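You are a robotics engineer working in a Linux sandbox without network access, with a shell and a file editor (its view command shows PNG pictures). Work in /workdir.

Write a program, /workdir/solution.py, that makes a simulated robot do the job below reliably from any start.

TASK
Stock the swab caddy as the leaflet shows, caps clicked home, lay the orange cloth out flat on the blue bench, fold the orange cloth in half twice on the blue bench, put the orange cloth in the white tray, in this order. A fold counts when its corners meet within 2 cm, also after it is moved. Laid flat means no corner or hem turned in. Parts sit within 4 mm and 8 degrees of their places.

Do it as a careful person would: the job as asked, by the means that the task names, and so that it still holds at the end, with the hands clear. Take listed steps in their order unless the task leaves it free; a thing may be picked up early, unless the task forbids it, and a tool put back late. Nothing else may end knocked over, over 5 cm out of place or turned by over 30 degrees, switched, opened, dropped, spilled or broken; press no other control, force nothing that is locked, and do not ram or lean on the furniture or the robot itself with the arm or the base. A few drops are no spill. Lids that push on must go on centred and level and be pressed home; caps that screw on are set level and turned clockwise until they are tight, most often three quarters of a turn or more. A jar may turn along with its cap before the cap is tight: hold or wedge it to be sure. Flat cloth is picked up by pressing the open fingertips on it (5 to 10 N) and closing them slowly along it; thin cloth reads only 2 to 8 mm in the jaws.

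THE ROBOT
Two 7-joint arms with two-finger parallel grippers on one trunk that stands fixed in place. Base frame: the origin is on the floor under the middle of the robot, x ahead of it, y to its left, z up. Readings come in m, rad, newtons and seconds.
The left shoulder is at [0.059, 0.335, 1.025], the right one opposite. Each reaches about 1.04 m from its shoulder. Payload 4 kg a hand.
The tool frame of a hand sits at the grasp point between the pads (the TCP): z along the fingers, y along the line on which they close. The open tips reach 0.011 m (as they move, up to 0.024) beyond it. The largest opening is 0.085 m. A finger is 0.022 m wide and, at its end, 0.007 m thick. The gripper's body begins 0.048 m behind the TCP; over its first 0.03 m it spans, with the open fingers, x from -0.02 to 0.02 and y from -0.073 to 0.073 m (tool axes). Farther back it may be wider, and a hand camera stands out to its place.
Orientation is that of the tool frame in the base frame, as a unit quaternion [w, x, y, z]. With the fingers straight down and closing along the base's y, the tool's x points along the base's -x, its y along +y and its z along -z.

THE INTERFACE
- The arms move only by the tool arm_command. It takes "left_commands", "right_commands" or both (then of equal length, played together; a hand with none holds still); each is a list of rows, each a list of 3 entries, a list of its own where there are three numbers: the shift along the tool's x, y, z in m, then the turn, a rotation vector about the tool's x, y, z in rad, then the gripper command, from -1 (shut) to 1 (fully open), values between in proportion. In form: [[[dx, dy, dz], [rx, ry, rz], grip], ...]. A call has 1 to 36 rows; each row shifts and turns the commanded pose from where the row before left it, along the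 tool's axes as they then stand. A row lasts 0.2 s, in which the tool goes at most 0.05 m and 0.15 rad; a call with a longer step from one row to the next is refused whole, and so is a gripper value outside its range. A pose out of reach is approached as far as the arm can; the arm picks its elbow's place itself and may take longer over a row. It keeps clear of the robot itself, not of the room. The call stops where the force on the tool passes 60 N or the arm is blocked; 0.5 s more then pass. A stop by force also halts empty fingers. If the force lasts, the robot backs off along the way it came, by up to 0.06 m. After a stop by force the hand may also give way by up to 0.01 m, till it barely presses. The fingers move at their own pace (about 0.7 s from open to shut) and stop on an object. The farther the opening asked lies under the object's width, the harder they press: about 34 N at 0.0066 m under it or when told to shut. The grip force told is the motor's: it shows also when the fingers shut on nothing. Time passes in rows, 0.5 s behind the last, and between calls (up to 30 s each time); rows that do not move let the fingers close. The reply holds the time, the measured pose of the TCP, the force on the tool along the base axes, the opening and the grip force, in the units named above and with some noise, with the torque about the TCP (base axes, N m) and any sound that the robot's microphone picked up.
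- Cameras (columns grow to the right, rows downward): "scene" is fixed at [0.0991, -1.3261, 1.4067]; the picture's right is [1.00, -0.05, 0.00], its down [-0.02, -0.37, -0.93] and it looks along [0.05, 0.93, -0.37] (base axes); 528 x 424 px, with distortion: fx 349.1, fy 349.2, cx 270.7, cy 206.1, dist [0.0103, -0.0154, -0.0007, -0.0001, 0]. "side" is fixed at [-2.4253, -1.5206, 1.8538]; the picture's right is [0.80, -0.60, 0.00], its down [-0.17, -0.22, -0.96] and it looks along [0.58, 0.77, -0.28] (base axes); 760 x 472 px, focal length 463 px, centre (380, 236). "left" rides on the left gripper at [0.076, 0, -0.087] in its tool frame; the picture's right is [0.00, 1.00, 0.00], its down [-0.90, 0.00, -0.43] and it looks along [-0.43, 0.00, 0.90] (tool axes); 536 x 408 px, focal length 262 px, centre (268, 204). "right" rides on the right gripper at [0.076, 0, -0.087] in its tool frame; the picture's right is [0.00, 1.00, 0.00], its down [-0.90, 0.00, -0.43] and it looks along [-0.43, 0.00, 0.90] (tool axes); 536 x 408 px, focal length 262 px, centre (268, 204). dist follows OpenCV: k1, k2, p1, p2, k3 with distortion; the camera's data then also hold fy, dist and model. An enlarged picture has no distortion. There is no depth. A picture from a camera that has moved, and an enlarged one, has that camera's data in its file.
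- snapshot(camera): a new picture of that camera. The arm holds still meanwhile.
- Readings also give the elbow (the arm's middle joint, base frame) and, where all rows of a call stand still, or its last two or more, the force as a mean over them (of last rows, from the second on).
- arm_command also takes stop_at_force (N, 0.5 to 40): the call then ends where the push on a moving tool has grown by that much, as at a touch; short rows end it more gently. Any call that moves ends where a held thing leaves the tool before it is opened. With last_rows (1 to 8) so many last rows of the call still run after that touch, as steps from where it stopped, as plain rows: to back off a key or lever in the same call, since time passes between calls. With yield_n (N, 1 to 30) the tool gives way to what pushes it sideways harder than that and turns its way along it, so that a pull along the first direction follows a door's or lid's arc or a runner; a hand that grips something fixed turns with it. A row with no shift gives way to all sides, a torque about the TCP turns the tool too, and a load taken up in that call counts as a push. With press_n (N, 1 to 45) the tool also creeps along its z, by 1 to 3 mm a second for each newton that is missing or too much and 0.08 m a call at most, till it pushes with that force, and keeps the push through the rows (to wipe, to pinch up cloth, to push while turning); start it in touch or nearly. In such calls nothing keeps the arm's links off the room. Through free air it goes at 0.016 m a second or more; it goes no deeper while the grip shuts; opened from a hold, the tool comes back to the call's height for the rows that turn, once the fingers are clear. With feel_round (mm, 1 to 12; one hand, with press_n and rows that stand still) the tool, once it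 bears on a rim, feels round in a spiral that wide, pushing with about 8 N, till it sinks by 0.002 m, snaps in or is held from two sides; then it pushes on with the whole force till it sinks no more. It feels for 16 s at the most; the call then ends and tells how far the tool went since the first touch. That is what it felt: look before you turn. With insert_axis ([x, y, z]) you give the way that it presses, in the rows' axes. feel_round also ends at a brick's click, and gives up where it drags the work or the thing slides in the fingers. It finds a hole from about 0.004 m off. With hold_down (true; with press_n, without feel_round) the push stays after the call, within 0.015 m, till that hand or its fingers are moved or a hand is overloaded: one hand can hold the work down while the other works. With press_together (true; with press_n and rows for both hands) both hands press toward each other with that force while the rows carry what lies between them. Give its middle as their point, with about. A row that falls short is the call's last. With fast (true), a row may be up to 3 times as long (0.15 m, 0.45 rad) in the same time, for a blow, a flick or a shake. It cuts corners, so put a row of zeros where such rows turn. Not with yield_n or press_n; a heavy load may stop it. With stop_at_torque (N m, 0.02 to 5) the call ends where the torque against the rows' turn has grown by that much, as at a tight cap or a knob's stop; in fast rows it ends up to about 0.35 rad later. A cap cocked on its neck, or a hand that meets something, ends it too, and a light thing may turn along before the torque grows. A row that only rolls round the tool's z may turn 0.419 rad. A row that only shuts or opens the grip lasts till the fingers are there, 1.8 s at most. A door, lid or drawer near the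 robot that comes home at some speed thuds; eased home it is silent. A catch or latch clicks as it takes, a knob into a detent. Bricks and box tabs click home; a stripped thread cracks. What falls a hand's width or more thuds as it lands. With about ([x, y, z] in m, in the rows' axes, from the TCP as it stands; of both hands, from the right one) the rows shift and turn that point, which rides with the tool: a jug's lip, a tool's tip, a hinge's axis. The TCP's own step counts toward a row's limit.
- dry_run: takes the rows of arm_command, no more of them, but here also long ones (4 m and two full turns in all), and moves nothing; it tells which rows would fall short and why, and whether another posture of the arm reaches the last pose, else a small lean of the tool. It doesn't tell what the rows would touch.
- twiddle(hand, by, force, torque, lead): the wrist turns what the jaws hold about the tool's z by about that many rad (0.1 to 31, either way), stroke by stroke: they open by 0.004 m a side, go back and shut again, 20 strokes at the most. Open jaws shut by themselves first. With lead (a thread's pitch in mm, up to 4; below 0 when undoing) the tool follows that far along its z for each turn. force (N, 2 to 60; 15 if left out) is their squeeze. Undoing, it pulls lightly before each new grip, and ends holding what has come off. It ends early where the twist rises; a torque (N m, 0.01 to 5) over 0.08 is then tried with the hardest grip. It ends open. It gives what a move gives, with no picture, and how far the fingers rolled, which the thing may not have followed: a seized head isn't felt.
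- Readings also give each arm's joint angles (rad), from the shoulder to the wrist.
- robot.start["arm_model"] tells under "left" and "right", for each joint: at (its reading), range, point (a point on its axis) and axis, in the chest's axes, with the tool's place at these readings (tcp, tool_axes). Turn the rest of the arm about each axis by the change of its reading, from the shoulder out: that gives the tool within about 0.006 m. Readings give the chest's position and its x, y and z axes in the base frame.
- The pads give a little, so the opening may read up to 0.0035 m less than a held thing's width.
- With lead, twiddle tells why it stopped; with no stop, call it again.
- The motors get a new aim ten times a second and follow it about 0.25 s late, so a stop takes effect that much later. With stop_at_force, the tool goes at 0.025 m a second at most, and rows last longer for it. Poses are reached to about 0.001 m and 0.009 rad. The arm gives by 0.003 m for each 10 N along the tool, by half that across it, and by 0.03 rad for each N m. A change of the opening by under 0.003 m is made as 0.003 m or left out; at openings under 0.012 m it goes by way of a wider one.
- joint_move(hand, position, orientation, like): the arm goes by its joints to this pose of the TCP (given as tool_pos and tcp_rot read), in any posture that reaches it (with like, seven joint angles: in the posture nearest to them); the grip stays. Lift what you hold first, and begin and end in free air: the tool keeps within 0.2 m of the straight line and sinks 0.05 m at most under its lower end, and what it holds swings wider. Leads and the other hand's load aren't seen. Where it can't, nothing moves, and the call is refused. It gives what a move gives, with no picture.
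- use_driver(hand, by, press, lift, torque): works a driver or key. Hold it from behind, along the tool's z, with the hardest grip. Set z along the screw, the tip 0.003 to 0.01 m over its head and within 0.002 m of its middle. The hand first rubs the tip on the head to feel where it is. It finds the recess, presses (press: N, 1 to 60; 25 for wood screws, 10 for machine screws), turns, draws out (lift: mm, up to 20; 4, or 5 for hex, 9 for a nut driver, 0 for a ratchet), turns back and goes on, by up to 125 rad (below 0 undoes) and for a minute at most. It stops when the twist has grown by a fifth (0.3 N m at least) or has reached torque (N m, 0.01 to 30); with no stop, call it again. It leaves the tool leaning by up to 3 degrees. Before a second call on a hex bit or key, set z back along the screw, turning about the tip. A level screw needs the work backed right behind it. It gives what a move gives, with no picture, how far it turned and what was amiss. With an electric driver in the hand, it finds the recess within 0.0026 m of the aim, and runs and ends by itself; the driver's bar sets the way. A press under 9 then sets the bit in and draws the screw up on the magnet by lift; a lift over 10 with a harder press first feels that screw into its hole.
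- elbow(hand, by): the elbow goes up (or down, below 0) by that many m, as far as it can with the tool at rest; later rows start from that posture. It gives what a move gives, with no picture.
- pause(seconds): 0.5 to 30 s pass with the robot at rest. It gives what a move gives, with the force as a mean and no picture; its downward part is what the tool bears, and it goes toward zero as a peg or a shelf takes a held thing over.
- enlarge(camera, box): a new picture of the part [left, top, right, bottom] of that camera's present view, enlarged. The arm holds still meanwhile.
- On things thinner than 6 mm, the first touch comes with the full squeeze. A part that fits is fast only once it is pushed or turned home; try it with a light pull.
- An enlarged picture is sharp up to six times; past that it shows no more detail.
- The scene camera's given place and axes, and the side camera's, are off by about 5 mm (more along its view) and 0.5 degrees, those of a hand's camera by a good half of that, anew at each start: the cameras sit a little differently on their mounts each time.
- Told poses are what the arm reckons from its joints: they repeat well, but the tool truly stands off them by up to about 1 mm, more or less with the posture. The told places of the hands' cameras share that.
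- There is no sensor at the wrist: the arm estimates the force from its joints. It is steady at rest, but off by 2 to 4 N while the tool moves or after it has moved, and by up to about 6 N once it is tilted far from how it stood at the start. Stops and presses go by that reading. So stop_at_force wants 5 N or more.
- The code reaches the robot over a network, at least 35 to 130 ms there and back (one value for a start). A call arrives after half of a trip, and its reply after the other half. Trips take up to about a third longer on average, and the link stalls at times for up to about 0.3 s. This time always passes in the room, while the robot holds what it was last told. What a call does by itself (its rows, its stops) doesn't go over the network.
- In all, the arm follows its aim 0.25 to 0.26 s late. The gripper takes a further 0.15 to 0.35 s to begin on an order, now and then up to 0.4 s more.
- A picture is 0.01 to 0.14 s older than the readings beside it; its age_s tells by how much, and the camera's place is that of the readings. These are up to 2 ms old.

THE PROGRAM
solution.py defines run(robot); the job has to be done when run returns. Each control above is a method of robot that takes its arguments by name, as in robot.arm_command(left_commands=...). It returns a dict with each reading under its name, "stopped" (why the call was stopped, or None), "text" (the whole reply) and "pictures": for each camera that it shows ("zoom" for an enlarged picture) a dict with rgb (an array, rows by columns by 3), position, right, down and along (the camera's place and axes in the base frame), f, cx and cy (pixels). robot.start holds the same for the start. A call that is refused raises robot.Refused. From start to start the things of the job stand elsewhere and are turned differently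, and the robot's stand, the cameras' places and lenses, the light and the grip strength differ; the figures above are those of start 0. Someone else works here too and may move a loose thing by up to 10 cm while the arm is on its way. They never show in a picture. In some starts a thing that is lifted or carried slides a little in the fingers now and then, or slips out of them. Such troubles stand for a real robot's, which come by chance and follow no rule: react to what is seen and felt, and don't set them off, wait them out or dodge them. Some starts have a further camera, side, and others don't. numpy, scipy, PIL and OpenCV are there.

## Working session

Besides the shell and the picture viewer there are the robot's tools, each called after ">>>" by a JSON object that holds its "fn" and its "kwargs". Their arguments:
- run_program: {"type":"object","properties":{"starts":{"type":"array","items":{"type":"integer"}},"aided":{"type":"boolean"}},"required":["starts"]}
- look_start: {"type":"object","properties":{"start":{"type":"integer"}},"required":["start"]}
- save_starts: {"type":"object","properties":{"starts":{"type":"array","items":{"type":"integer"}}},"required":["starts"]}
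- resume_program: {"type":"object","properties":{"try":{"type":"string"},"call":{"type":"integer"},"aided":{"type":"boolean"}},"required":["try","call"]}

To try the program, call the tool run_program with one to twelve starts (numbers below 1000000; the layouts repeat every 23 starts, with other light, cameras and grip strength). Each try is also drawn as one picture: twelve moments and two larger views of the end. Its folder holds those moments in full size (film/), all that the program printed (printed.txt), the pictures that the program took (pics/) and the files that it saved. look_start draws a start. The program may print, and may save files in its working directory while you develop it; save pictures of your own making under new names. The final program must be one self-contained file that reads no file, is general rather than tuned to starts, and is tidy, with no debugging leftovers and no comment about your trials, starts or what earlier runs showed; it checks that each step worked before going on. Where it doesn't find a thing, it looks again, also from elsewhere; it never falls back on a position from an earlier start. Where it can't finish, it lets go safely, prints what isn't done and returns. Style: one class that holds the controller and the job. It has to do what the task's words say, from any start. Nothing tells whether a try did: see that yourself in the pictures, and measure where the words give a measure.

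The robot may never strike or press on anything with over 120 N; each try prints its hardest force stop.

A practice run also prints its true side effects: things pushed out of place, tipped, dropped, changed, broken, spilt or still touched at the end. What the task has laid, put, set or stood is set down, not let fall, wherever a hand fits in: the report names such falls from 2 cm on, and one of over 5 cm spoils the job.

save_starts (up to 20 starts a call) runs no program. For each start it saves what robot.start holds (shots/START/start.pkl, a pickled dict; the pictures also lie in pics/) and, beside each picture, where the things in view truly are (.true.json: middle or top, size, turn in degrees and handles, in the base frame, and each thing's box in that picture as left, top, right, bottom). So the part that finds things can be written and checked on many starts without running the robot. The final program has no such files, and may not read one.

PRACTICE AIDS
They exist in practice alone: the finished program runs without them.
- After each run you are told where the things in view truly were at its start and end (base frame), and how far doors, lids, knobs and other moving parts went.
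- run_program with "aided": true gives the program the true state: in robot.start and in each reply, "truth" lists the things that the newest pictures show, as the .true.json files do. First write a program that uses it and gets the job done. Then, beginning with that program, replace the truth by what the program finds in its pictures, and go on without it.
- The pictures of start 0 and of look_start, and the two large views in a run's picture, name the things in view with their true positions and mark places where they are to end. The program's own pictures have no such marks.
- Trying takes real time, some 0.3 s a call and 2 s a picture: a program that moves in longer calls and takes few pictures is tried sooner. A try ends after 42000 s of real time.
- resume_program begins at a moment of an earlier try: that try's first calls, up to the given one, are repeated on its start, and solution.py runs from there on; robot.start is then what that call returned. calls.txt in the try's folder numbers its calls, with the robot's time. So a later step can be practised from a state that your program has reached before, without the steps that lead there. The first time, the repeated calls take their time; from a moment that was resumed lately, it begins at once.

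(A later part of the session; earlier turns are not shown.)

```bash
cd /workdir && ls && wc -l src/*.py solution.py && cat build.sh && cat src/1_geometry.py src/2_caddy.py
```

```text
__pycache__
base.py
build.sh
cad.py
ed.py
fs.py
kin.py
lg.sh
mont.py
old
pics
pl.py
r.sh
runs
s.sh
sh.py
shots
simik.py
simik2.py
simik3.py
simik4.py
solution.py
src
start0
summ.py
t.py
t1.py
t2.py
tl.py
v
x1.py
x1_fold2.py
x2.py
x_cad.py
x_cl.py
   187 src/1_geometry.py
   294 src/2_caddy.py
   158 src/3_cloth.py
   141 src/4_robot.py
   367 src/5_stock.py
   396 src/6_cloth.py
    14 src/9_end.py
    57 src/dev.py
  1557 src/lib.py
  1557 solution.py
  4728 total
#!/bin/bash
# build.sh           -> clean solution.py
# build.sh dev [x.py] -> with the logging harness (and an experiment file)
cd /workdir; cat src/[0-9]*.py > src/lib.py
if [ "$1" = dev ]; then cat src/lib.py src/dev.py $2 > solution.py; else cp src/lib.py solution.py; fi
python3 -m py_compile solution.py && wc -l solution.py
"""Stocks the swab caddy, lays the orange cloth flat, folds it twice and puts it in the tray."""
from types import SimpleNamespace

import cv2
import numpy as np
from scipy import ndimage
from scipy.optimize import least_squares
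from scipy.spatial.transform import Rotation

HANDS = ("left", "right")
SIDE = {"left": 1.0, "right": -1.0}
UP = np.array([0.0, 0.0, 1.0])
FINGERS_DOWN = Rotation.from_euler("x", np.pi)
ELBOW_UP = [-0.1, 0.5, -0.6, 1.4, 0.3, 1.1, -0.5]
WRIST_FLIPPED = [-0.8, 0.5, -1.3, 1.7, -2.6, -1.2, 1.0]
ELBOW_SWING = 30
WRIST_BEHIND_TCP = 0.3095
WRIST_REACH = 0.722
CAMERA_IN_TOOL = np.array([0.076, 0.0, -0.087])
CAMERA_PITCH = 25.5
FULL_OPENING = 0.085
TOUCH_FORCE = 6.0


class Unfinished(Exception):
    """A step that could not be completed."""


class Setback(Exception):
    """A move with the cloth that went wrong, after which the cloth is put down and looked at anew."""


# ---------------------------------------------------------------- geometry

def heading(degrees):
    angle = np.radians(degrees)
    return np.stack([np.cos(angle), np.sin(angle)], -1)


def bearing(vector):
    return float(np.degrees(np.arctan2(vector[1], vector[0])))


def length(vector):
    return np.linalg.norm(vector, axis=-1)


def unit(vector):
    return vector / (length(vector)[..., None] + 1e-12)


def at_height(xy, z):
    xy = np.asarray(xy, float)[..., :2]
    return np.concatenate([xy, np.broadcast_to(z, xy.shape[:-1])[..., None]], -1)


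def grid(xs, ys):
    return np.stack(np.meshgrid(xs, ys, indexing="ij"), -1).reshape(-1, 2)


def ramp(value, low, high):
    return np.clip((value - low) / (high - low), 0.0, 1.0)


def attitude(spin, lean=0.0, toward=None):
    """A hand's attitude: its spin about the vertical and the lean of its fingers along x and y, in degrees."""
    return np.r_[spin, lean * heading(spin if toward is None else toward)]


def spin_along(direction, hand="left", flipped=False):
    """The spin that turns the camera's side of the hand this way, within what the wrist can turn."""
    least = -40 if flipped else -205
    return SIDE[hand] * ((SIDE[hand] * bearing(direction) - least) % 360 + least)


def turned(vector, degrees):
    c, s = heading(degrees)
    return np.asarray(vector)[..., :2] @ [[c, s], [-s, c]]


def angle_between(first, second):
    return (bearing(second) - bearing(first) + 180) % 360 - 180


def rotation_of(angles):
    lean = Rotation.from_rotvec([angles[2], -angles[1], 0.0], degrees=True)
    return lean * Rotation.from_euler("z", angles[0], degrees=True) * FINGERS_DOWN


def attitude_of(rotation):
    fingers = rotation.apply(UP)
    lean = np.degrees(np.arctan2(length(fingers[:2]), -fingers[2])) * heading(bearing(fingers))
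    upright = Rotation.from_rotvec([lean[1], -lean[0], 0.0], degrees=True).inv() * rotation
    return np.r_[bearing(upright.apply([1.0, 0.0, 0.0])), lean]


def shoulder(hand):
    return np.array([0.059, 0.335 * SIDE[hand], 1.025])


def overreach(hand, position, angles):
    """By how much this pose lies beyond the arm's reach; below zero if it is within."""
    return length(position - WRIST_BEHIND_TCP * rotation_of(angles).apply(UP) - shoulder(hand)) - WRIST_REACH


def within_reach(hand, position, angles):
    """This pose, with the fingers leaned outward as far as the arm needs to reach it."""
    outward = np.r_[0.0, unit((position - shoulder(hand))[:2])]
    trials = [angles + extra * outward for extra in range(0, 60, 2)]
    return position, next((trial for trial in trials if overreach(hand, position, trial) < -0.005), trials[-1])


def fingertip_depth(opening):
    """How far the fingertips stand beyond the TCP at this opening."""
    return np.sqrt(0.0575 ** 2 - (opening / 2 - 0.0057) ** 2) - 0.033


def fingertips_at(spot, angles):
    """The pose in which the lowest edge of the shut fingertips lies on this spot."""
    rotation = rotation_of(angles)
    edge = -0.011 * np.clip(10 * rotation.apply([1.0, 0.0, 0.0])[2], -1, 1)
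    return spot - rotation.apply([edge, 0.0, fingertip_depth(0.0)]), angles


def hand_points(opening):
    """Points on the fingers, the gripper's body and its camera, in the tool frame."""
    half, tip = opening / 2, fingertip_depth(opening)
    profile = np.array([(0.011, half + 0.0075, tip), (0.011, half + 0.0075, tip - 0.018),
                        (0.011, half + 0.014, tip - 0.022), (0.0135, half + 0.016, tip - 0.037),
                        (0.0135, half + 0.031, tip - 0.048), (0.02, 0.069, -0.068), (0.02, 0.069, -0.09)])
    points = []
    for x, y, z in np.linspace(profile[:-1], profile[1:], 4).reshape(-1, 3):
        ys = np.linspace(half if z > tip - 0.045 else 0.0, y, 3)
        points.append(at_height(grid([-x, 0.0, x], np.r_[ys, -ys]), z))
    for z in np.arange(-0.07, -0.32, -0.025):
        points.append(at_height((0.04 if z > -0.14 else 0.05) * heading(np.arange(0, 360, 30)), z))
    for z in (-0.11, -0.077):
        points.append(at_height(grid([0.056, 0.076, 0.096], np.linspace(-0.045, 0.045, 5)), z))
    return np.concatenate(points)


def clearance(points, obstacles):
    """The least distance of these points from upright cylinders, given as rows of x, y, radius and top."""
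    beside = length(points[:, None, :2] - obstacles[:, :2]) - obstacles[:, 2]
    return np.maximum(beside, points[:, 2:] - obstacles[:, 3]).min()


def viewpoint(target, angles, distance, row):
    """The TCP position from which a hand's camera sees the target at this distance and picture row."""
    pitch = np.radians(CAMERA_PITCH) + np.arctan((row - 204) / 262)
    return target - rotation_of(angles).apply(CAMERA_IN_TOOL + distance * np.array([-np.sin(pitch), 0, np.cos(pitch)]))


# ---------------------------------------------------------------- pictures

def view_of(picture, mount):
    """A picture with its camera's place, corrected by the shift and turn of the camera on its mount."""
    axes = np.array([picture["right"], picture["down"], picture["along"]], float).T
    return SimpleNamespace(
        picture=picture, rgb=picture["rgb"], f=picture["f"], centre=np.array([picture["cx"], picture["cy"]]),
        position=np.array(picture["position"]) + axes @ mount[:3],
        axes=axes @ Rotation.from_rotvec(mount[3:]).as_matrix())


def project(view, points):
    local = (np.asarray(points) - view.position) @ view.axes
    return view.centre + view.f * local[..., :2] / np.maximum(local[..., 2:], 1e-3)


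def on_plane(view, pixels, z):
    rays = at_height((np.asarray(pixels, float) - view.centre) / view.f, 1.0) @ view.axes.T
    return view.position + rays * ((z - view.position[2]) / rays[..., 2])[..., None]


def sample(view, image, points):
    """The image's values where these points show; nan outside it."""
    if image.ndim == 3:
        return np.stack([sample(view, image[..., c], points) for c in range(image.shape[2])], -1)
    pixels = project(view, points) - 0.5
    return ndimage.map_coordinates(image, [pixels[..., 1], pixels[..., 0]], np.float32, order=1, cval=np.nan)


def above_fingers(view):
    """A mask of the picture's rows that the hand's own fingers never cover."""
    rows = (np.arange(view.rgb.shape[0]) - view.centre[1]) / view.f < 0.12
    return np.repeat(rows[:, None], view.rgb.shape[1], 1)


# ---------------------------------------------------------------- the caddy and its parts

# The caddy in its own frame: x to its back, y to its left, origin in the middle of its top.
CADDY_HALF = (0.038, 0.098)
CADDY_HEIGHT = 0.034
HOLE_DEPTH = 0.028
HOLES = {
    "spray": (0.0, 0.068, 0.0192),
    "left tube": (0.014, 0.016, 0.0096),
    "right tube": (0.014, -0.030, 0.0096),
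    "torch": (0.014, -0.076, 0.011),
    "vial": (-0.021, -0.007, 0.011),
    "brush": (-0.022, -0.053, 0.0073),
}
BOARD_MIDDLE = (-0.1, 0.0)
BOARD_HALF = (0.15, 0.125)
BOARD_THICKNESS = 0.008

# Each part along its axis, from its foot up. grasp and width: where it is held and how wide it is there;
# seat and mouth: the heights over the hole's floor at which its foot ends and enters; host: the part it caps;
# holder: the height of the fixture it stands in; rims and arcs: (height, radius) of the circles that show
# whole and half from above; clarity: the least that its rims stand out;
# bands: (from, to, radius, colour, whether its upper end shows that colour); flanks: bands that show once it lies.
PARTS = {
    "spray": SimpleNamespace(
        length=0.102, grasp=0.062, width=0.036, seat=0.0, mouth=HOLE_DEPTH, host=None, holder=0.0,
        rims=[(0.074, 0.018), (0.079, 0.016), (0.079, 0.011), (0.1, 0.007)], arcs=[(0.002, 0.018)], clarity=0.13,
        bands=[(0.0, 0.082, 0.018, "white", True)], flanks=[(0.087, 0.101, 0.007, "white", True)]),
    "cap": SimpleNamespace(
        length=0.029, grasp=0.020, width=0.027, seat=0.078, mouth=0.102, host="spray", holder=0.0,
        rims=[(0.0285, 0.0134)], arcs=[(0.0, 0.0134)], clarity=0.3,
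        bands=[(0.0, 0.029, 0.0134, "blue", True)], flanks=[]),
    "brush": SimpleNamespace(
        length=0.101, grasp=0.062, width=0.013, seat=0.0, mouth=HOLE_DEPTH, host=None, holder=0.0,
        rims=[], arcs=[], clarity=0.0,
        bands=[(0.0, 0.070, 0.0065, "green", False), (0.082, 0.101, 0.006, "white", True)], flanks=[]),
    "swab": SimpleNamespace(
        length=0.076, grasp=0.068, width=0.018, seat=0.019, mouth=0.075, host="tube", holder=0.05,
        rims=[(0.076, 0.0089)], arcs=[(0.056, 0.009)], clarity=0.3,
        bands=[(0.056, 0.076, 0.009, "red", True)], flanks=[(0.003, 0.05, 0.0012, "pale", False)]),
    "vial": SimpleNamespace(
        length=0.056, grasp=0.050, width=0.023, seat=0.0, mouth=HOLE_DEPTH, host=None, holder=0.0,
        rims=[(0.0555, 0.0114)], arcs=[(0.045, 0.0114), (0.001, 0.010)], clarity=0.27,
        bands=[(0.0, 0.044, 0.010, "purple", False), (0.045, 0.056, 0.0114, "white", True)], flanks=[]),
    "torch": SimpleNamespace(
        length=0.085, grasp=0.074, width=0.027, seat=0.0, mouth=HOLE_DEPTH, host=None, holder=0.0,
        rims=[(0.084, 0.0134), (0.085, 0.0112)], arcs=[(0.001, 0.010)], clarity=0.3,
        bands=[(0.0, 0.084, 0.011, "black", False), (0.085, 0.085, 0.011, "white", True)],
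        flanks=[(0.068, 0.084, 0.0134, "black", False)]),
    "tube": SimpleNamespace(
        length=0.075, grasp=0.063, width=0.017, seat=0.0, mouth=HOLE_DEPTH, host=None, holder=0.02,
        rims=[(0.075, 0.0085), (0.075, 0.0066)], arcs=[(0.068, 0.0087), (0.052, 0.0087)], clarity=0.26,
        bands=[(0.052, 0.068, 0.0087, "white", False)], flanks=[(0.001, 0.048, 0.008, "pale", False)]),
}
LEAFLET = [("tube", "left tube"), ("tube", "right tube"), ("swab", "left tube"), ("swab", "right tube"),
           ("spray", "spray"), ("cap", "spray"), ("torch", "torch"), ("vial", "vial"), ("brush", "brush")]


def from_caddy(caddy, points):
    """Points of the caddy's top in the base frame; caddy is its x, y, z and yaw in degrees."""
    c, s = heading(caddy[3])
    return at_height(np.asarray(points, float)[..., :2] @ [[c, s], [-s, c]] + caddy[:2], caddy[2])


def to_caddy(caddy, points):
    c, s = heading(caddy[3])
    return (points[..., :2] - caddy[:2]) @ [[c, -s], [s, c]]


def on_ground(caddy, points):
    """These points set down on the caddy's board, or on the bench beside it."""
    beside = (np.abs(to_caddy(caddy, points) - BOARD_MIDDLE) > BOARD_HALF).any(-1)
    return at_height(points, caddy[2] - CADDY_HEIGHT - BOARD_THICKNESS * beside)


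def yellow_mask(rgb):
    r, g, b = np.moveaxis(rgb.astype(np.float32) + 1, -1, 0)
    return (np.minimum(r, g) - b > 0.25 * np.maximum(r, g)) & (g > 0.76 * r) & (r > 0.8 * g) & (g > 90)


def caddy_edges():
    """Points on the edges of the caddy's top, and the way out of the yellow at each."""
    points, normals = [], []
    for axis in (0, 1):
        along = np.eye(2)[1 - axis]
        for normal in (np.eye(2)[axis], -np.eye(2)[axis]):
            for t in np.arange(0.012 - CADDY_HALF[1 - axis], CADDY_HALF[1 - axis] - 0.01, 0.004):
                points.append(normal * CADDY_HALF[axis] + along * t)
                normals.append(normal)
            for t in (-0.004, 0.0, 0.004):
                points.append(HOLES["brush"][:2] + normal * HOLES["brush"][2] + along * t)
                normals.append(-normal)
    ring = heading(np.arange(0, 360, 15))
    for name, (x, y, radius) in HOLES.items():
        if name != "brush":
            points.extend([x, y] + radius * ring)
            normals.extend(-ring)
    return np.array(points), np.array(normals)


def rough_caddy(view, heights):
    """The caddy's pose from the yellow patch that has its shape at one of these heights, or None."""
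    mask = yellow_mask(view.rgb)
    labels, count = ndimage.label(cv2.morphologyEx(np.uint8(mask), cv2.MORPH_CLOSE, np.ones((5, 5))))
    points, normals = caddy_edges()
    shifts = at_height(grid(*[np.arange(-0.014, 0.0141, 0.002)] * 2)[:, None], 0.0)
    best_score, best = 0.3, None
    for label in np.flatnonzero(np.bincount(labels.ravel())[1:] > 500) + 1:
        rows, columns = np.nonzero(labels == label)
        bright = mask * view.rgb[..., :2].sum(-1, dtype=np.float32)
        top = cv2.GaussianBlur(ramp(bright / np.percentile(bright[rows, columns] + 1, 70), 0.7, 0.95), (0, 0), 1.0)
        for z in heights:
            middle, (a, b), angle = cv2.minAreaRect(np.float32(on_plane(view, np.c_[columns, rows] + 0.5, z)[:, :2]))
            if abs(max(a, b) - 2 * CADDY_HALF[1]) > 0.02 or abs(min(a, b) - 2 * CADDY_HALF[0]) > 0.04:
                continue
            for yaw in angle + 90 * (a > b) + grid([0, 180], np.arange(-4, 5, 2)).sum(1):
                pose = np.r_[middle, z, (yaw + 180) % 360 - 180]
                inner, outer = (sample(view, top, from_caddy(pose, points + k * normals) + shifts)
                                for k in (-0.0025, 0.0025))
                scores = np.nan_to_num(inner - outer).mean(1)
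                if scores.max() > best_score:
                    best_score, best = scores.max(), pose + np.r_[shifts[scores.argmax(), 0], 0]
    return best


def seen_caddy_edges(view, caddy, span):
    """Where the caddy's edges show in the picture: their indices and pixels."""
    points, normals = caddy_edges()
    steps = np.linspace(-span, span, 25)
    lines = from_caddy(caddy, points[:, None] + steps[:, None] * normals[:, None])
    colours = sample(view, view.rgb, lines)
    inner = sample(view, np.float32(yellow_mask(view.rgb)), lines[:, 0]) > 0.9
    change = length(colours - colours[:, :3].mean(1, keepdims=True))
    slope = ndimage.gaussian_filter1d(np.nan_to_num(change), 1.5, axis=1, order=1, mode="nearest")
    slope *= np.exp(-0.5 * (steps / span) ** 2)
    weight = np.maximum(slope - 0.7 * slope.max(1, keepdims=True), 0) + 1e-9
    offset = weight @ steps / weight.sum(1)
    good = inner & np.isfinite(change).all(1) & (np.nan_to_num(change).max(1) > 25) & (np.abs(offset) < 0.8 * span)
    return np.flatnonzero(good), project(view, from_caddy(caddy, points + offset[:, None] * normals))[good]


def fit_caddy(pictures, caddy, mount, fit_mount=False, fit_height=False):
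    """The caddy's pose and the camera's mount that fit the pictures best, and the share of edges that agree."""
    points, normals = caddy_edges()
    state = np.r_[caddy, mount]
    free = np.r_[True, True, fit_height, True, [fit_mount] * 6]
    scale = np.r_[0.003, 0.003, 0.003, 1.0, [0.003] * 3, [0.005] * 3]
    tolerance = 0.0005 * np.sqrt(len(points))

    def residuals(values):
        state[free] = values * scale[free]
        misses = [0.4 * state[4:] / scale[4:]]
        for picture, (index, pixels) in zip(pictures, found):
            local = to_caddy(state, on_plane(view_of(picture, state[4:]), pixels, state[2]))
            misses.append(((local - points[index]) * normals[index]).sum(1) / tolerance)
        return np.concatenate(misses)

    for span in (0.007, 0.005, 0.003, 0.002):
        found = [seen_caddy_edges(view_of(picture, state[4:]), state[:4], span) for picture in pictures]
        fit = least_squares(residuals, state[free] / scale[free], loss="soft_l1", f_scale=0.0005 / tolerance)
        misses = residuals(fit.x)[6:] * tolerance
    return state[:4], state[4:], np.sum(np.abs(misses) < 0.001) / (len(points) * len(pictures))


def board_grey(view, caddy):
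    """The colour of the grey board in front of the caddy."""
    spots = from_caddy(caddy, grid(np.arange(-0.23, -0.06, 0.005), np.arange(-0.1, 0.1, 0.005)))
    return np.nanmedian(sample(view, view.rgb, spots - CADDY_HEIGHT * UP), 0)


def colour_maps(view, grey):
    """How well each pixel fits each colour name, given the colour that the board has in the picture."""
    r, g, b = np.moveaxis(cv2.GaussianBlur(np.float32(view.rgb), (0, 0), 0.7) / np.float32(grey) + 0.02, -1, 0)
    top, warm = np.maximum(np.maximum(r, g), b), np.minimum(r, g)
    lit = ramp(top, 0.2, 0.35)
    around = cv2.medianBlur(np.uint8(np.clip(120 * r, 1, 255)), 101) / 120
    return {
        "white": ramp(warm + 1.5 * np.clip(warm - b, -0.05, 0.2), 1.15, 1.4) * ramp(b / r, 0.62, 0.72),
        "pale": ramp(r / around, 1.05, 1.15),
        "black": ramp(top, 0.7, 0.5),
        "red": ramp((r - g) / r, 0.2, 0.4) * ramp((g - b) / r, 0.2, 0.1) * ramp((r - b) / r, 0.1, 0.3) * lit,
        "blue": ramp((b - r) / b, 0.48, 0.62) * ramp((b - g) / b, 0.15, 0.28) * lit,
        "purple": ramp((np.minimum(r, b) - g) / top, 0.05, 0.15) * ramp(b / r, 0.9, 1.1) * lit,
        "green": ramp((g - np.maximum(r, b)) / g, 0.1, 0.25) * lit,
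    }


def colour_scores(views, kind, feet, axes, lying):
    """How well the pictures show this part's colours inside its outline and not outside, for each trial pose."""
    def mean(colour, points):
        return np.nan_to_num(sample(view, view.maps[colour], np.array(points))).mean(0)

    total, weights = 0.0, 0.0
    for view in views:
        sight = unit(view.position - feet - PARTS[kind].grasp * axes)
        across = unit(np.cross(axes, sight + 1e-4))
        facing, upward = np.cross(across, axes), np.cross(sight, across)
        cosine = (axes * sight).sum(-1)
        for low, high, radius, colour, shows in PARTS[kind].bands + lying * PARTS[kind].flanks:
            side_area = 2 * radius * (high - low) * length(np.cross(axes, sight))
            end_area = np.pi * radius ** 2 * np.maximum(cosine, 0) * shows
            side = mean(colour, [feet + t * axes + radius * (c * across + s * facing)
                                 for t in low + (high - low) * np.array([0.1, 0.5, 0.9])
                                 for c, s in heading([45, 90, 135])])
            end = mean(colour, [feet + high * axes + 0.8 * radius * (c * across + s * facing)
                                for c, s in heading(np.arange(0, 360, 45))]) if shows else 0.0
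            outside = mean(colour, [feet + t * axes + radius * (c * across - s * np.sign(cosine)[:, None] * facing)
                                    + 0.003 * (c * across + s * upward)
                                    for t, first in ((high, 0), (low, 180))
                                    for c, s in heading(first + np.arange(0, 181, 45))])
            area = side_area + end_area + 1e-9
            total = total + np.sqrt(area) * ((side * side_area + end * end_area) / area - outside)
            weights = weights + np.sqrt(area)
    return total / weights


def find_part(views, kind, spots, lying):
    """The pose, upright or lying on one of these spots, in which this kind of part fits the pictures best."""
    part = PARTS[kind]
    bands = part.bands[:1] if lying else part.bands
    middle = lying * (bands[0][0] + bands[0][1]) / 2
    spots = spots + lying * part.width / 2 * UP
    presence = sum(np.nan_to_num(sample(view, view.maps[colour], spots + (not lying) * (low + high) / 2 * UP))
                   for view in views for low, high, _, colour, _ in bands)
    spots = spots[np.argsort(-presence, kind="stable")[:300 if lying else 1500]]
    axes = at_height(heading(np.arange(0, 360, 15)), 0.0) if lying else UP[None]
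    feet, axes = (spots[:, None] - middle * axes).reshape(-1, 3), np.tile(axes, (len(spots), 1))
    scores = colour_scores(views, kind, feet, axes, lying)
    ticks = np.arange(-2, 3)
    dx, dy, turn = (t.ravel() for t in np.meshgrid(ticks, ticks, ticks if lying else [0]))
    for step in (0.002, 0.001):
        keep = np.argsort(-scores)[:8]
        centres = (feet[keep] + middle * axes[keep])[:, None] + step * np.c_[dx, dy, 0 * dx]
        axes = unit(axes[keep][:, None] + (30 * step * turn)[:, None] * np.cross(UP, axes[keep])[:, None])
        feet, axes = (centres - middle * axes).reshape(-1, 3), axes.reshape(-1, 3)
        scores = colour_scores(views, kind, feet, axes, lying)
    best = scores > scores.max() - 0.01
    best &= (length(feet - feet[scores.argmax()]) < 0.01) & (axes @ axes[scores.argmax()] > 0.95)
    return SimpleNamespace(kind=kind, foot=feet[best].mean(0), axis=unit(axes[best].mean(0)), lying=lying,
                           score=scores.max())


def body_points(kind, foot, axis, start=0.0, margin=0.0):
    """Points on the cylinder that encloses a part, from a height on its axis to its top."""
    across = unit(np.cross(axis, [0.6, 0.8, 0.001]))
    ring = (PARTS[kind].width / 2 + margin) * heading(np.arange(0, 360, 30)) @ [across, np.cross(axis, across)]
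    return np.concatenate([foot + t * axis + ring for t in np.linspace(start - margin, PARTS[kind].length + margin, 6)])


def blank_out(view, kind, foot, axis):
    """Clears a part that has been identified from the picture's colour maps."""
    outline = cv2.convexHull(np.int32(project(view, body_points(kind, foot, axis, PARTS[kind].bands[0][0], 0.003))))
    for image in view.maps.values():
        cv2.fillConvexPoly(image, outline, 0)


def circle_contrast(view, circles, feet, axes, angles):
    """How clearly these circles of a nearly upright part stand out in the picture, for each trial pose."""
    image = np.log(cv2.GaussianBlur(np.float32(view.rgb), (0, 0), 0.8) + 20)
    ring = at_height(heading(angles), 0.0)
    ring = ring - (axes @ ring.T)[..., None] * UP
    score = 0.0
    for height, radius in circles:
        centres = (feet + height * axes)[:, None]
        inner, outer = (sample(view, image, centres + (radius + k) * ring) for k in (-0.0004, 0.0004))
        contrast = length(np.nan_to_num(inner - outer))
        score = score + (contrast / (contrast + 0.06)).mean(1) / len(circles)
    return score


def find_rim(view, kind, foot, span):
    """An upright part's foot near this one, from the circles at its top; None if they do not show."""
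    usual = None
    for reach, step in ((span, 0.0007), (0.0007, 0.00015)):
        feet = foot + at_height(grid(*[np.arange(-reach, reach + 1e-6, step)] * 2), 0.0)
        scores = circle_contrast(view, PARTS[kind].rims, feet, UP[None], np.arange(0, 360, 10))
        foot, usual = feet[scores.argmax()], usual or np.median(scores)
    return foot if scores.max() - usual > PARTS[kind].clarity else None


def find_held(view, kind, foot, forward):
    """The foot and axis of a part that hangs in the fingers, which let it shift and tip along forward."""
    part = PARTS[kind]
    seen = find_rim(view, kind, foot, 0.008)
    if seen is None:
        return foot, UP
    top = seen + part.length * UP
    tips = np.radians(np.arange(-15, 15.1, 0.25))
    axes = np.outer(np.sin(tips), forward) + np.outer(np.cos(tips), UP)
    scores = circle_contrast(view, part.arcs, top - part.length * axes, axes, bearing(forward) + np.arange(-50, 51, 5))
    axis = axes[np.argmax(scores - 0.7 * np.abs(tips))]
    return top - part.length * axis, axis
```

```bash
cd /workdir && cat src/4_robot.py src/9_end.py
```

```text
class Job:
    """The controller of both arms and the job that they do."""

    def __init__(self, robot):
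        self.robot = robot
        self.state = robot.start
        self.opening = {hand: FULL_OPENING for hand in HANDS}
        self.mount = {hand: np.zeros(6) for hand in HANDS}
        self.clicked = False
        self.caddy = None
        self.grey = None
        self.bench = None
        self.loose = []
        self.holders = []
        self.stocked = []
        self.held = None
        self.tray = None
        self.front = None
        self.lead = 0.0
        self.flipped = dict.fromkeys(HANDS, False)

    # ------------------------------------------------------------ moving

    def pose(self, hand):
        w, x, y, z = self.state[hand + "_tcp_rot"]
        spin, *lean = attitude_of(Rotation.from_quat([x, y, z, w]))
        return np.array(self.state[hand + "_tool_pos"]), np.r_[spin_along(heading(spin), hand, self.flipped[hand]), lean]

    def row(self, hand, shift=(0, 0, 0), turn=(0, 0, 0)):
        grip = float(np.clip(2 * self.opening[hand] / FULL_OPENING - 1, -1, 1))
        return [[float(value) for value in shift], [float(value) for value in turn], grip]

    def play(self, rows, **options):
        """Plays the rows of one or both hands; False if the call was stopped."""
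        for first in range(0, len(next(iter(rows.values()))), 36):
            commands = {hand + "_commands": rows[hand][first:first + 36] for hand in rows}
            self.state = self.robot.arm_command(**commands, **options)
            self.clicked = self.clicked or "snap" in str(self.state.get("heard"))
            if self.state["stopped"]:
                return False
        return True

    def move_both(self, *stages, step=0.04, **options):
        """Moves through stages, each of which gives some hands a position and an attitude."""
        poses = {hand: self.pose(hand) for stage in stages for hand in stage}
        rows = {hand: [] for hand in poses}
        for stage in stages:
            goals = {**poses, **stage}
            count = max(max(length(np.subtract(goals[hand][0], poses[hand][0])) / step,
                            length(goals[hand][1] - poses[hand][1]) / min(7.5, 250 * step), 1) for hand in poses)
            count = int(np.ceil(count))
            for hand in poses:
                shift = np.subtract(goals[hand][0], poses[hand][0]) / count
                turns = [rotation_of(angles) for angles in np.linspace(poses[hand][1], goals[hand][1], count + 1)]
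                rows[hand] += [self.row(hand, before.inv().apply(shift), (before.inv() * after).as_rotvec())
                               for before, after in zip(turns, turns[1:])]
            poses = goals
        return self.play(rows, **options)

    def reach(self, *stages, **options):
        """Moves through stages one by one; a setback if a hand does not get there or the cloth that it holds slips."""
        holding = [hand for hand in HANDS if self.has_cloth(hand)]
        for stage in stages:
            for hand, (_, angles) in stage.items():
                if max(length(angles[1:]), length(self.pose(hand)[1][1:])) > 28:
                    self.splay(hand)
            for _ in range(2):
                self.move_both(stage, **options)
                if not all(self.has_cloth(hand) for hand in holding):
                    raise Setback("the cloth slipped")
                if all(length(self.pose(hand)[0] - position) < 0.008 for hand, (position, _) in stage.items()):
                    break
            else:
                raise Setback("a hand did not get to its place")

    def splay(self, hand):
        """Swings the elbow outward, so that the wrist does not pass through straight as the fingers lean forward."""
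        position, angles = self.pose(hand)
        line = unit(position - WRIST_BEHIND_TCP * rotation_of(angles).apply(UP) - shoulder(hand))
        arm, top = (way - (way @ line) * line for way in (self.state[hand + "_elbow"] - shoulder(hand), UP))
        drop = arm[2] - heading(ELBOW_SWING)[0] * length(arm) * length(top)
        if drop > 0.012 and SIDE[hand] * np.cross(arm, top) @ line > 0:
            self.state = self.robot.elbow(hand=hand, by=-float(drop))

    def move(self, hand, *poses, **options):
        return self.move_both(*[{hand: pose} for pose in poses], **options)

    def shift(self, hand, offset, **options):
        position, angles = self.pose(hand)
        return self.move(hand, (position + offset, angles), **options)

    def feel(self, hand, position, angles, force=TOUCH_FORCE):
        """Moves slowly toward a pose; False if the hand met something on the way."""
        return self.move(hand, (position, angles), step=0.005, stop_at_force=force)

    def travel(self, hand, position, angles, over):
        """Goes to a pose by way of a height that clears whatever stands on the bench."""
        here, now = self.pose(hand)
        way = [within_reach(hand, at_height(point, over), turn)
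               for point, turn in ((here, now), (position, angles)) if point[2] < over - 0.005]
        return self.move(hand, *way, (position, angles))

    def set_opening(self, hands, opening):
        self.opening.update({hand: opening for hand in hands})
        self.play({hand: [self.row(hand)] for hand in hands})

    def get_ready(self, hand, flipped=False):
        """Brings the hand before its shoulder, its camera ahead or, with the wrist flipped, outward."""
        x, y, z, w = rotation_of(attitude(60 * SIDE[hand] * flipped, 10, 0)).as_quat()
        self.state = self.robot.joint_move(hand=hand, position=[0.48, 0.3 * SIDE[hand], 1.02],
                                           orientation=[float(value) for value in (w, x, y, z)],
                                           like=WRIST_FLIPPED if flipped else ELBOW_UP)
        self.flipped[hand] = flipped

    def park(self, *hands, flipped=True):
        """Takes the hands up and back before their shoulders."""
        poses = {hand: self.pose(hand) for hand in hands}
        low = {hand: within_reach(hand, at_height(position, self.bench + 0.22), angles)
               for hand, (position, angles) in poses.items() if position[2] < self.bench + 0.2}
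        if low:
            self.move_both(low)
        for hand in hands:
            self.get_ready(hand, flipped)

    # ------------------------------------------------------------ looking

    def look(self, hand, target=None, radius=None):
        """A picture from the hand at rest, enlarged around the target if there is one."""
        self.state = self.robot.pause(seconds=0.5)
        if target is None:
            return view_of(self.robot.snapshot(camera=hand)["pictures"][hand], self.mount[hand])
        position, angles = self.pose(hand)
        local = rotation_of(angles).inv().apply(target - position) - CAMERA_IN_TOOL
        c, s = heading(CAMERA_PITCH)
        depth = local @ [-s, 0, c]
        half = np.clip(262 * radius / depth, 34, 204) * np.array([536 / 408, 1])
        middle = np.clip([268, 204] + 262 * np.array([local[1], local @ [-c, 0, -s]]) / depth, half, [536, 408] - half)
        box = [int(round(value)) for value in np.r_[middle - half, middle + half]]
        return view_of(self.robot.enlarge(camera=hand, box=box)["pictures"]["zoom"], self.mount[hand])


    # ------------------------------------------------------------ the job

    def run(self):
        try:
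            self.stock_caddy()
            self.do_cloth()
        except Unfinished as reason:
            print("Not done:", reason)
        self.park(*HANDS)


def run(robot):
    Job(robot).run()
```

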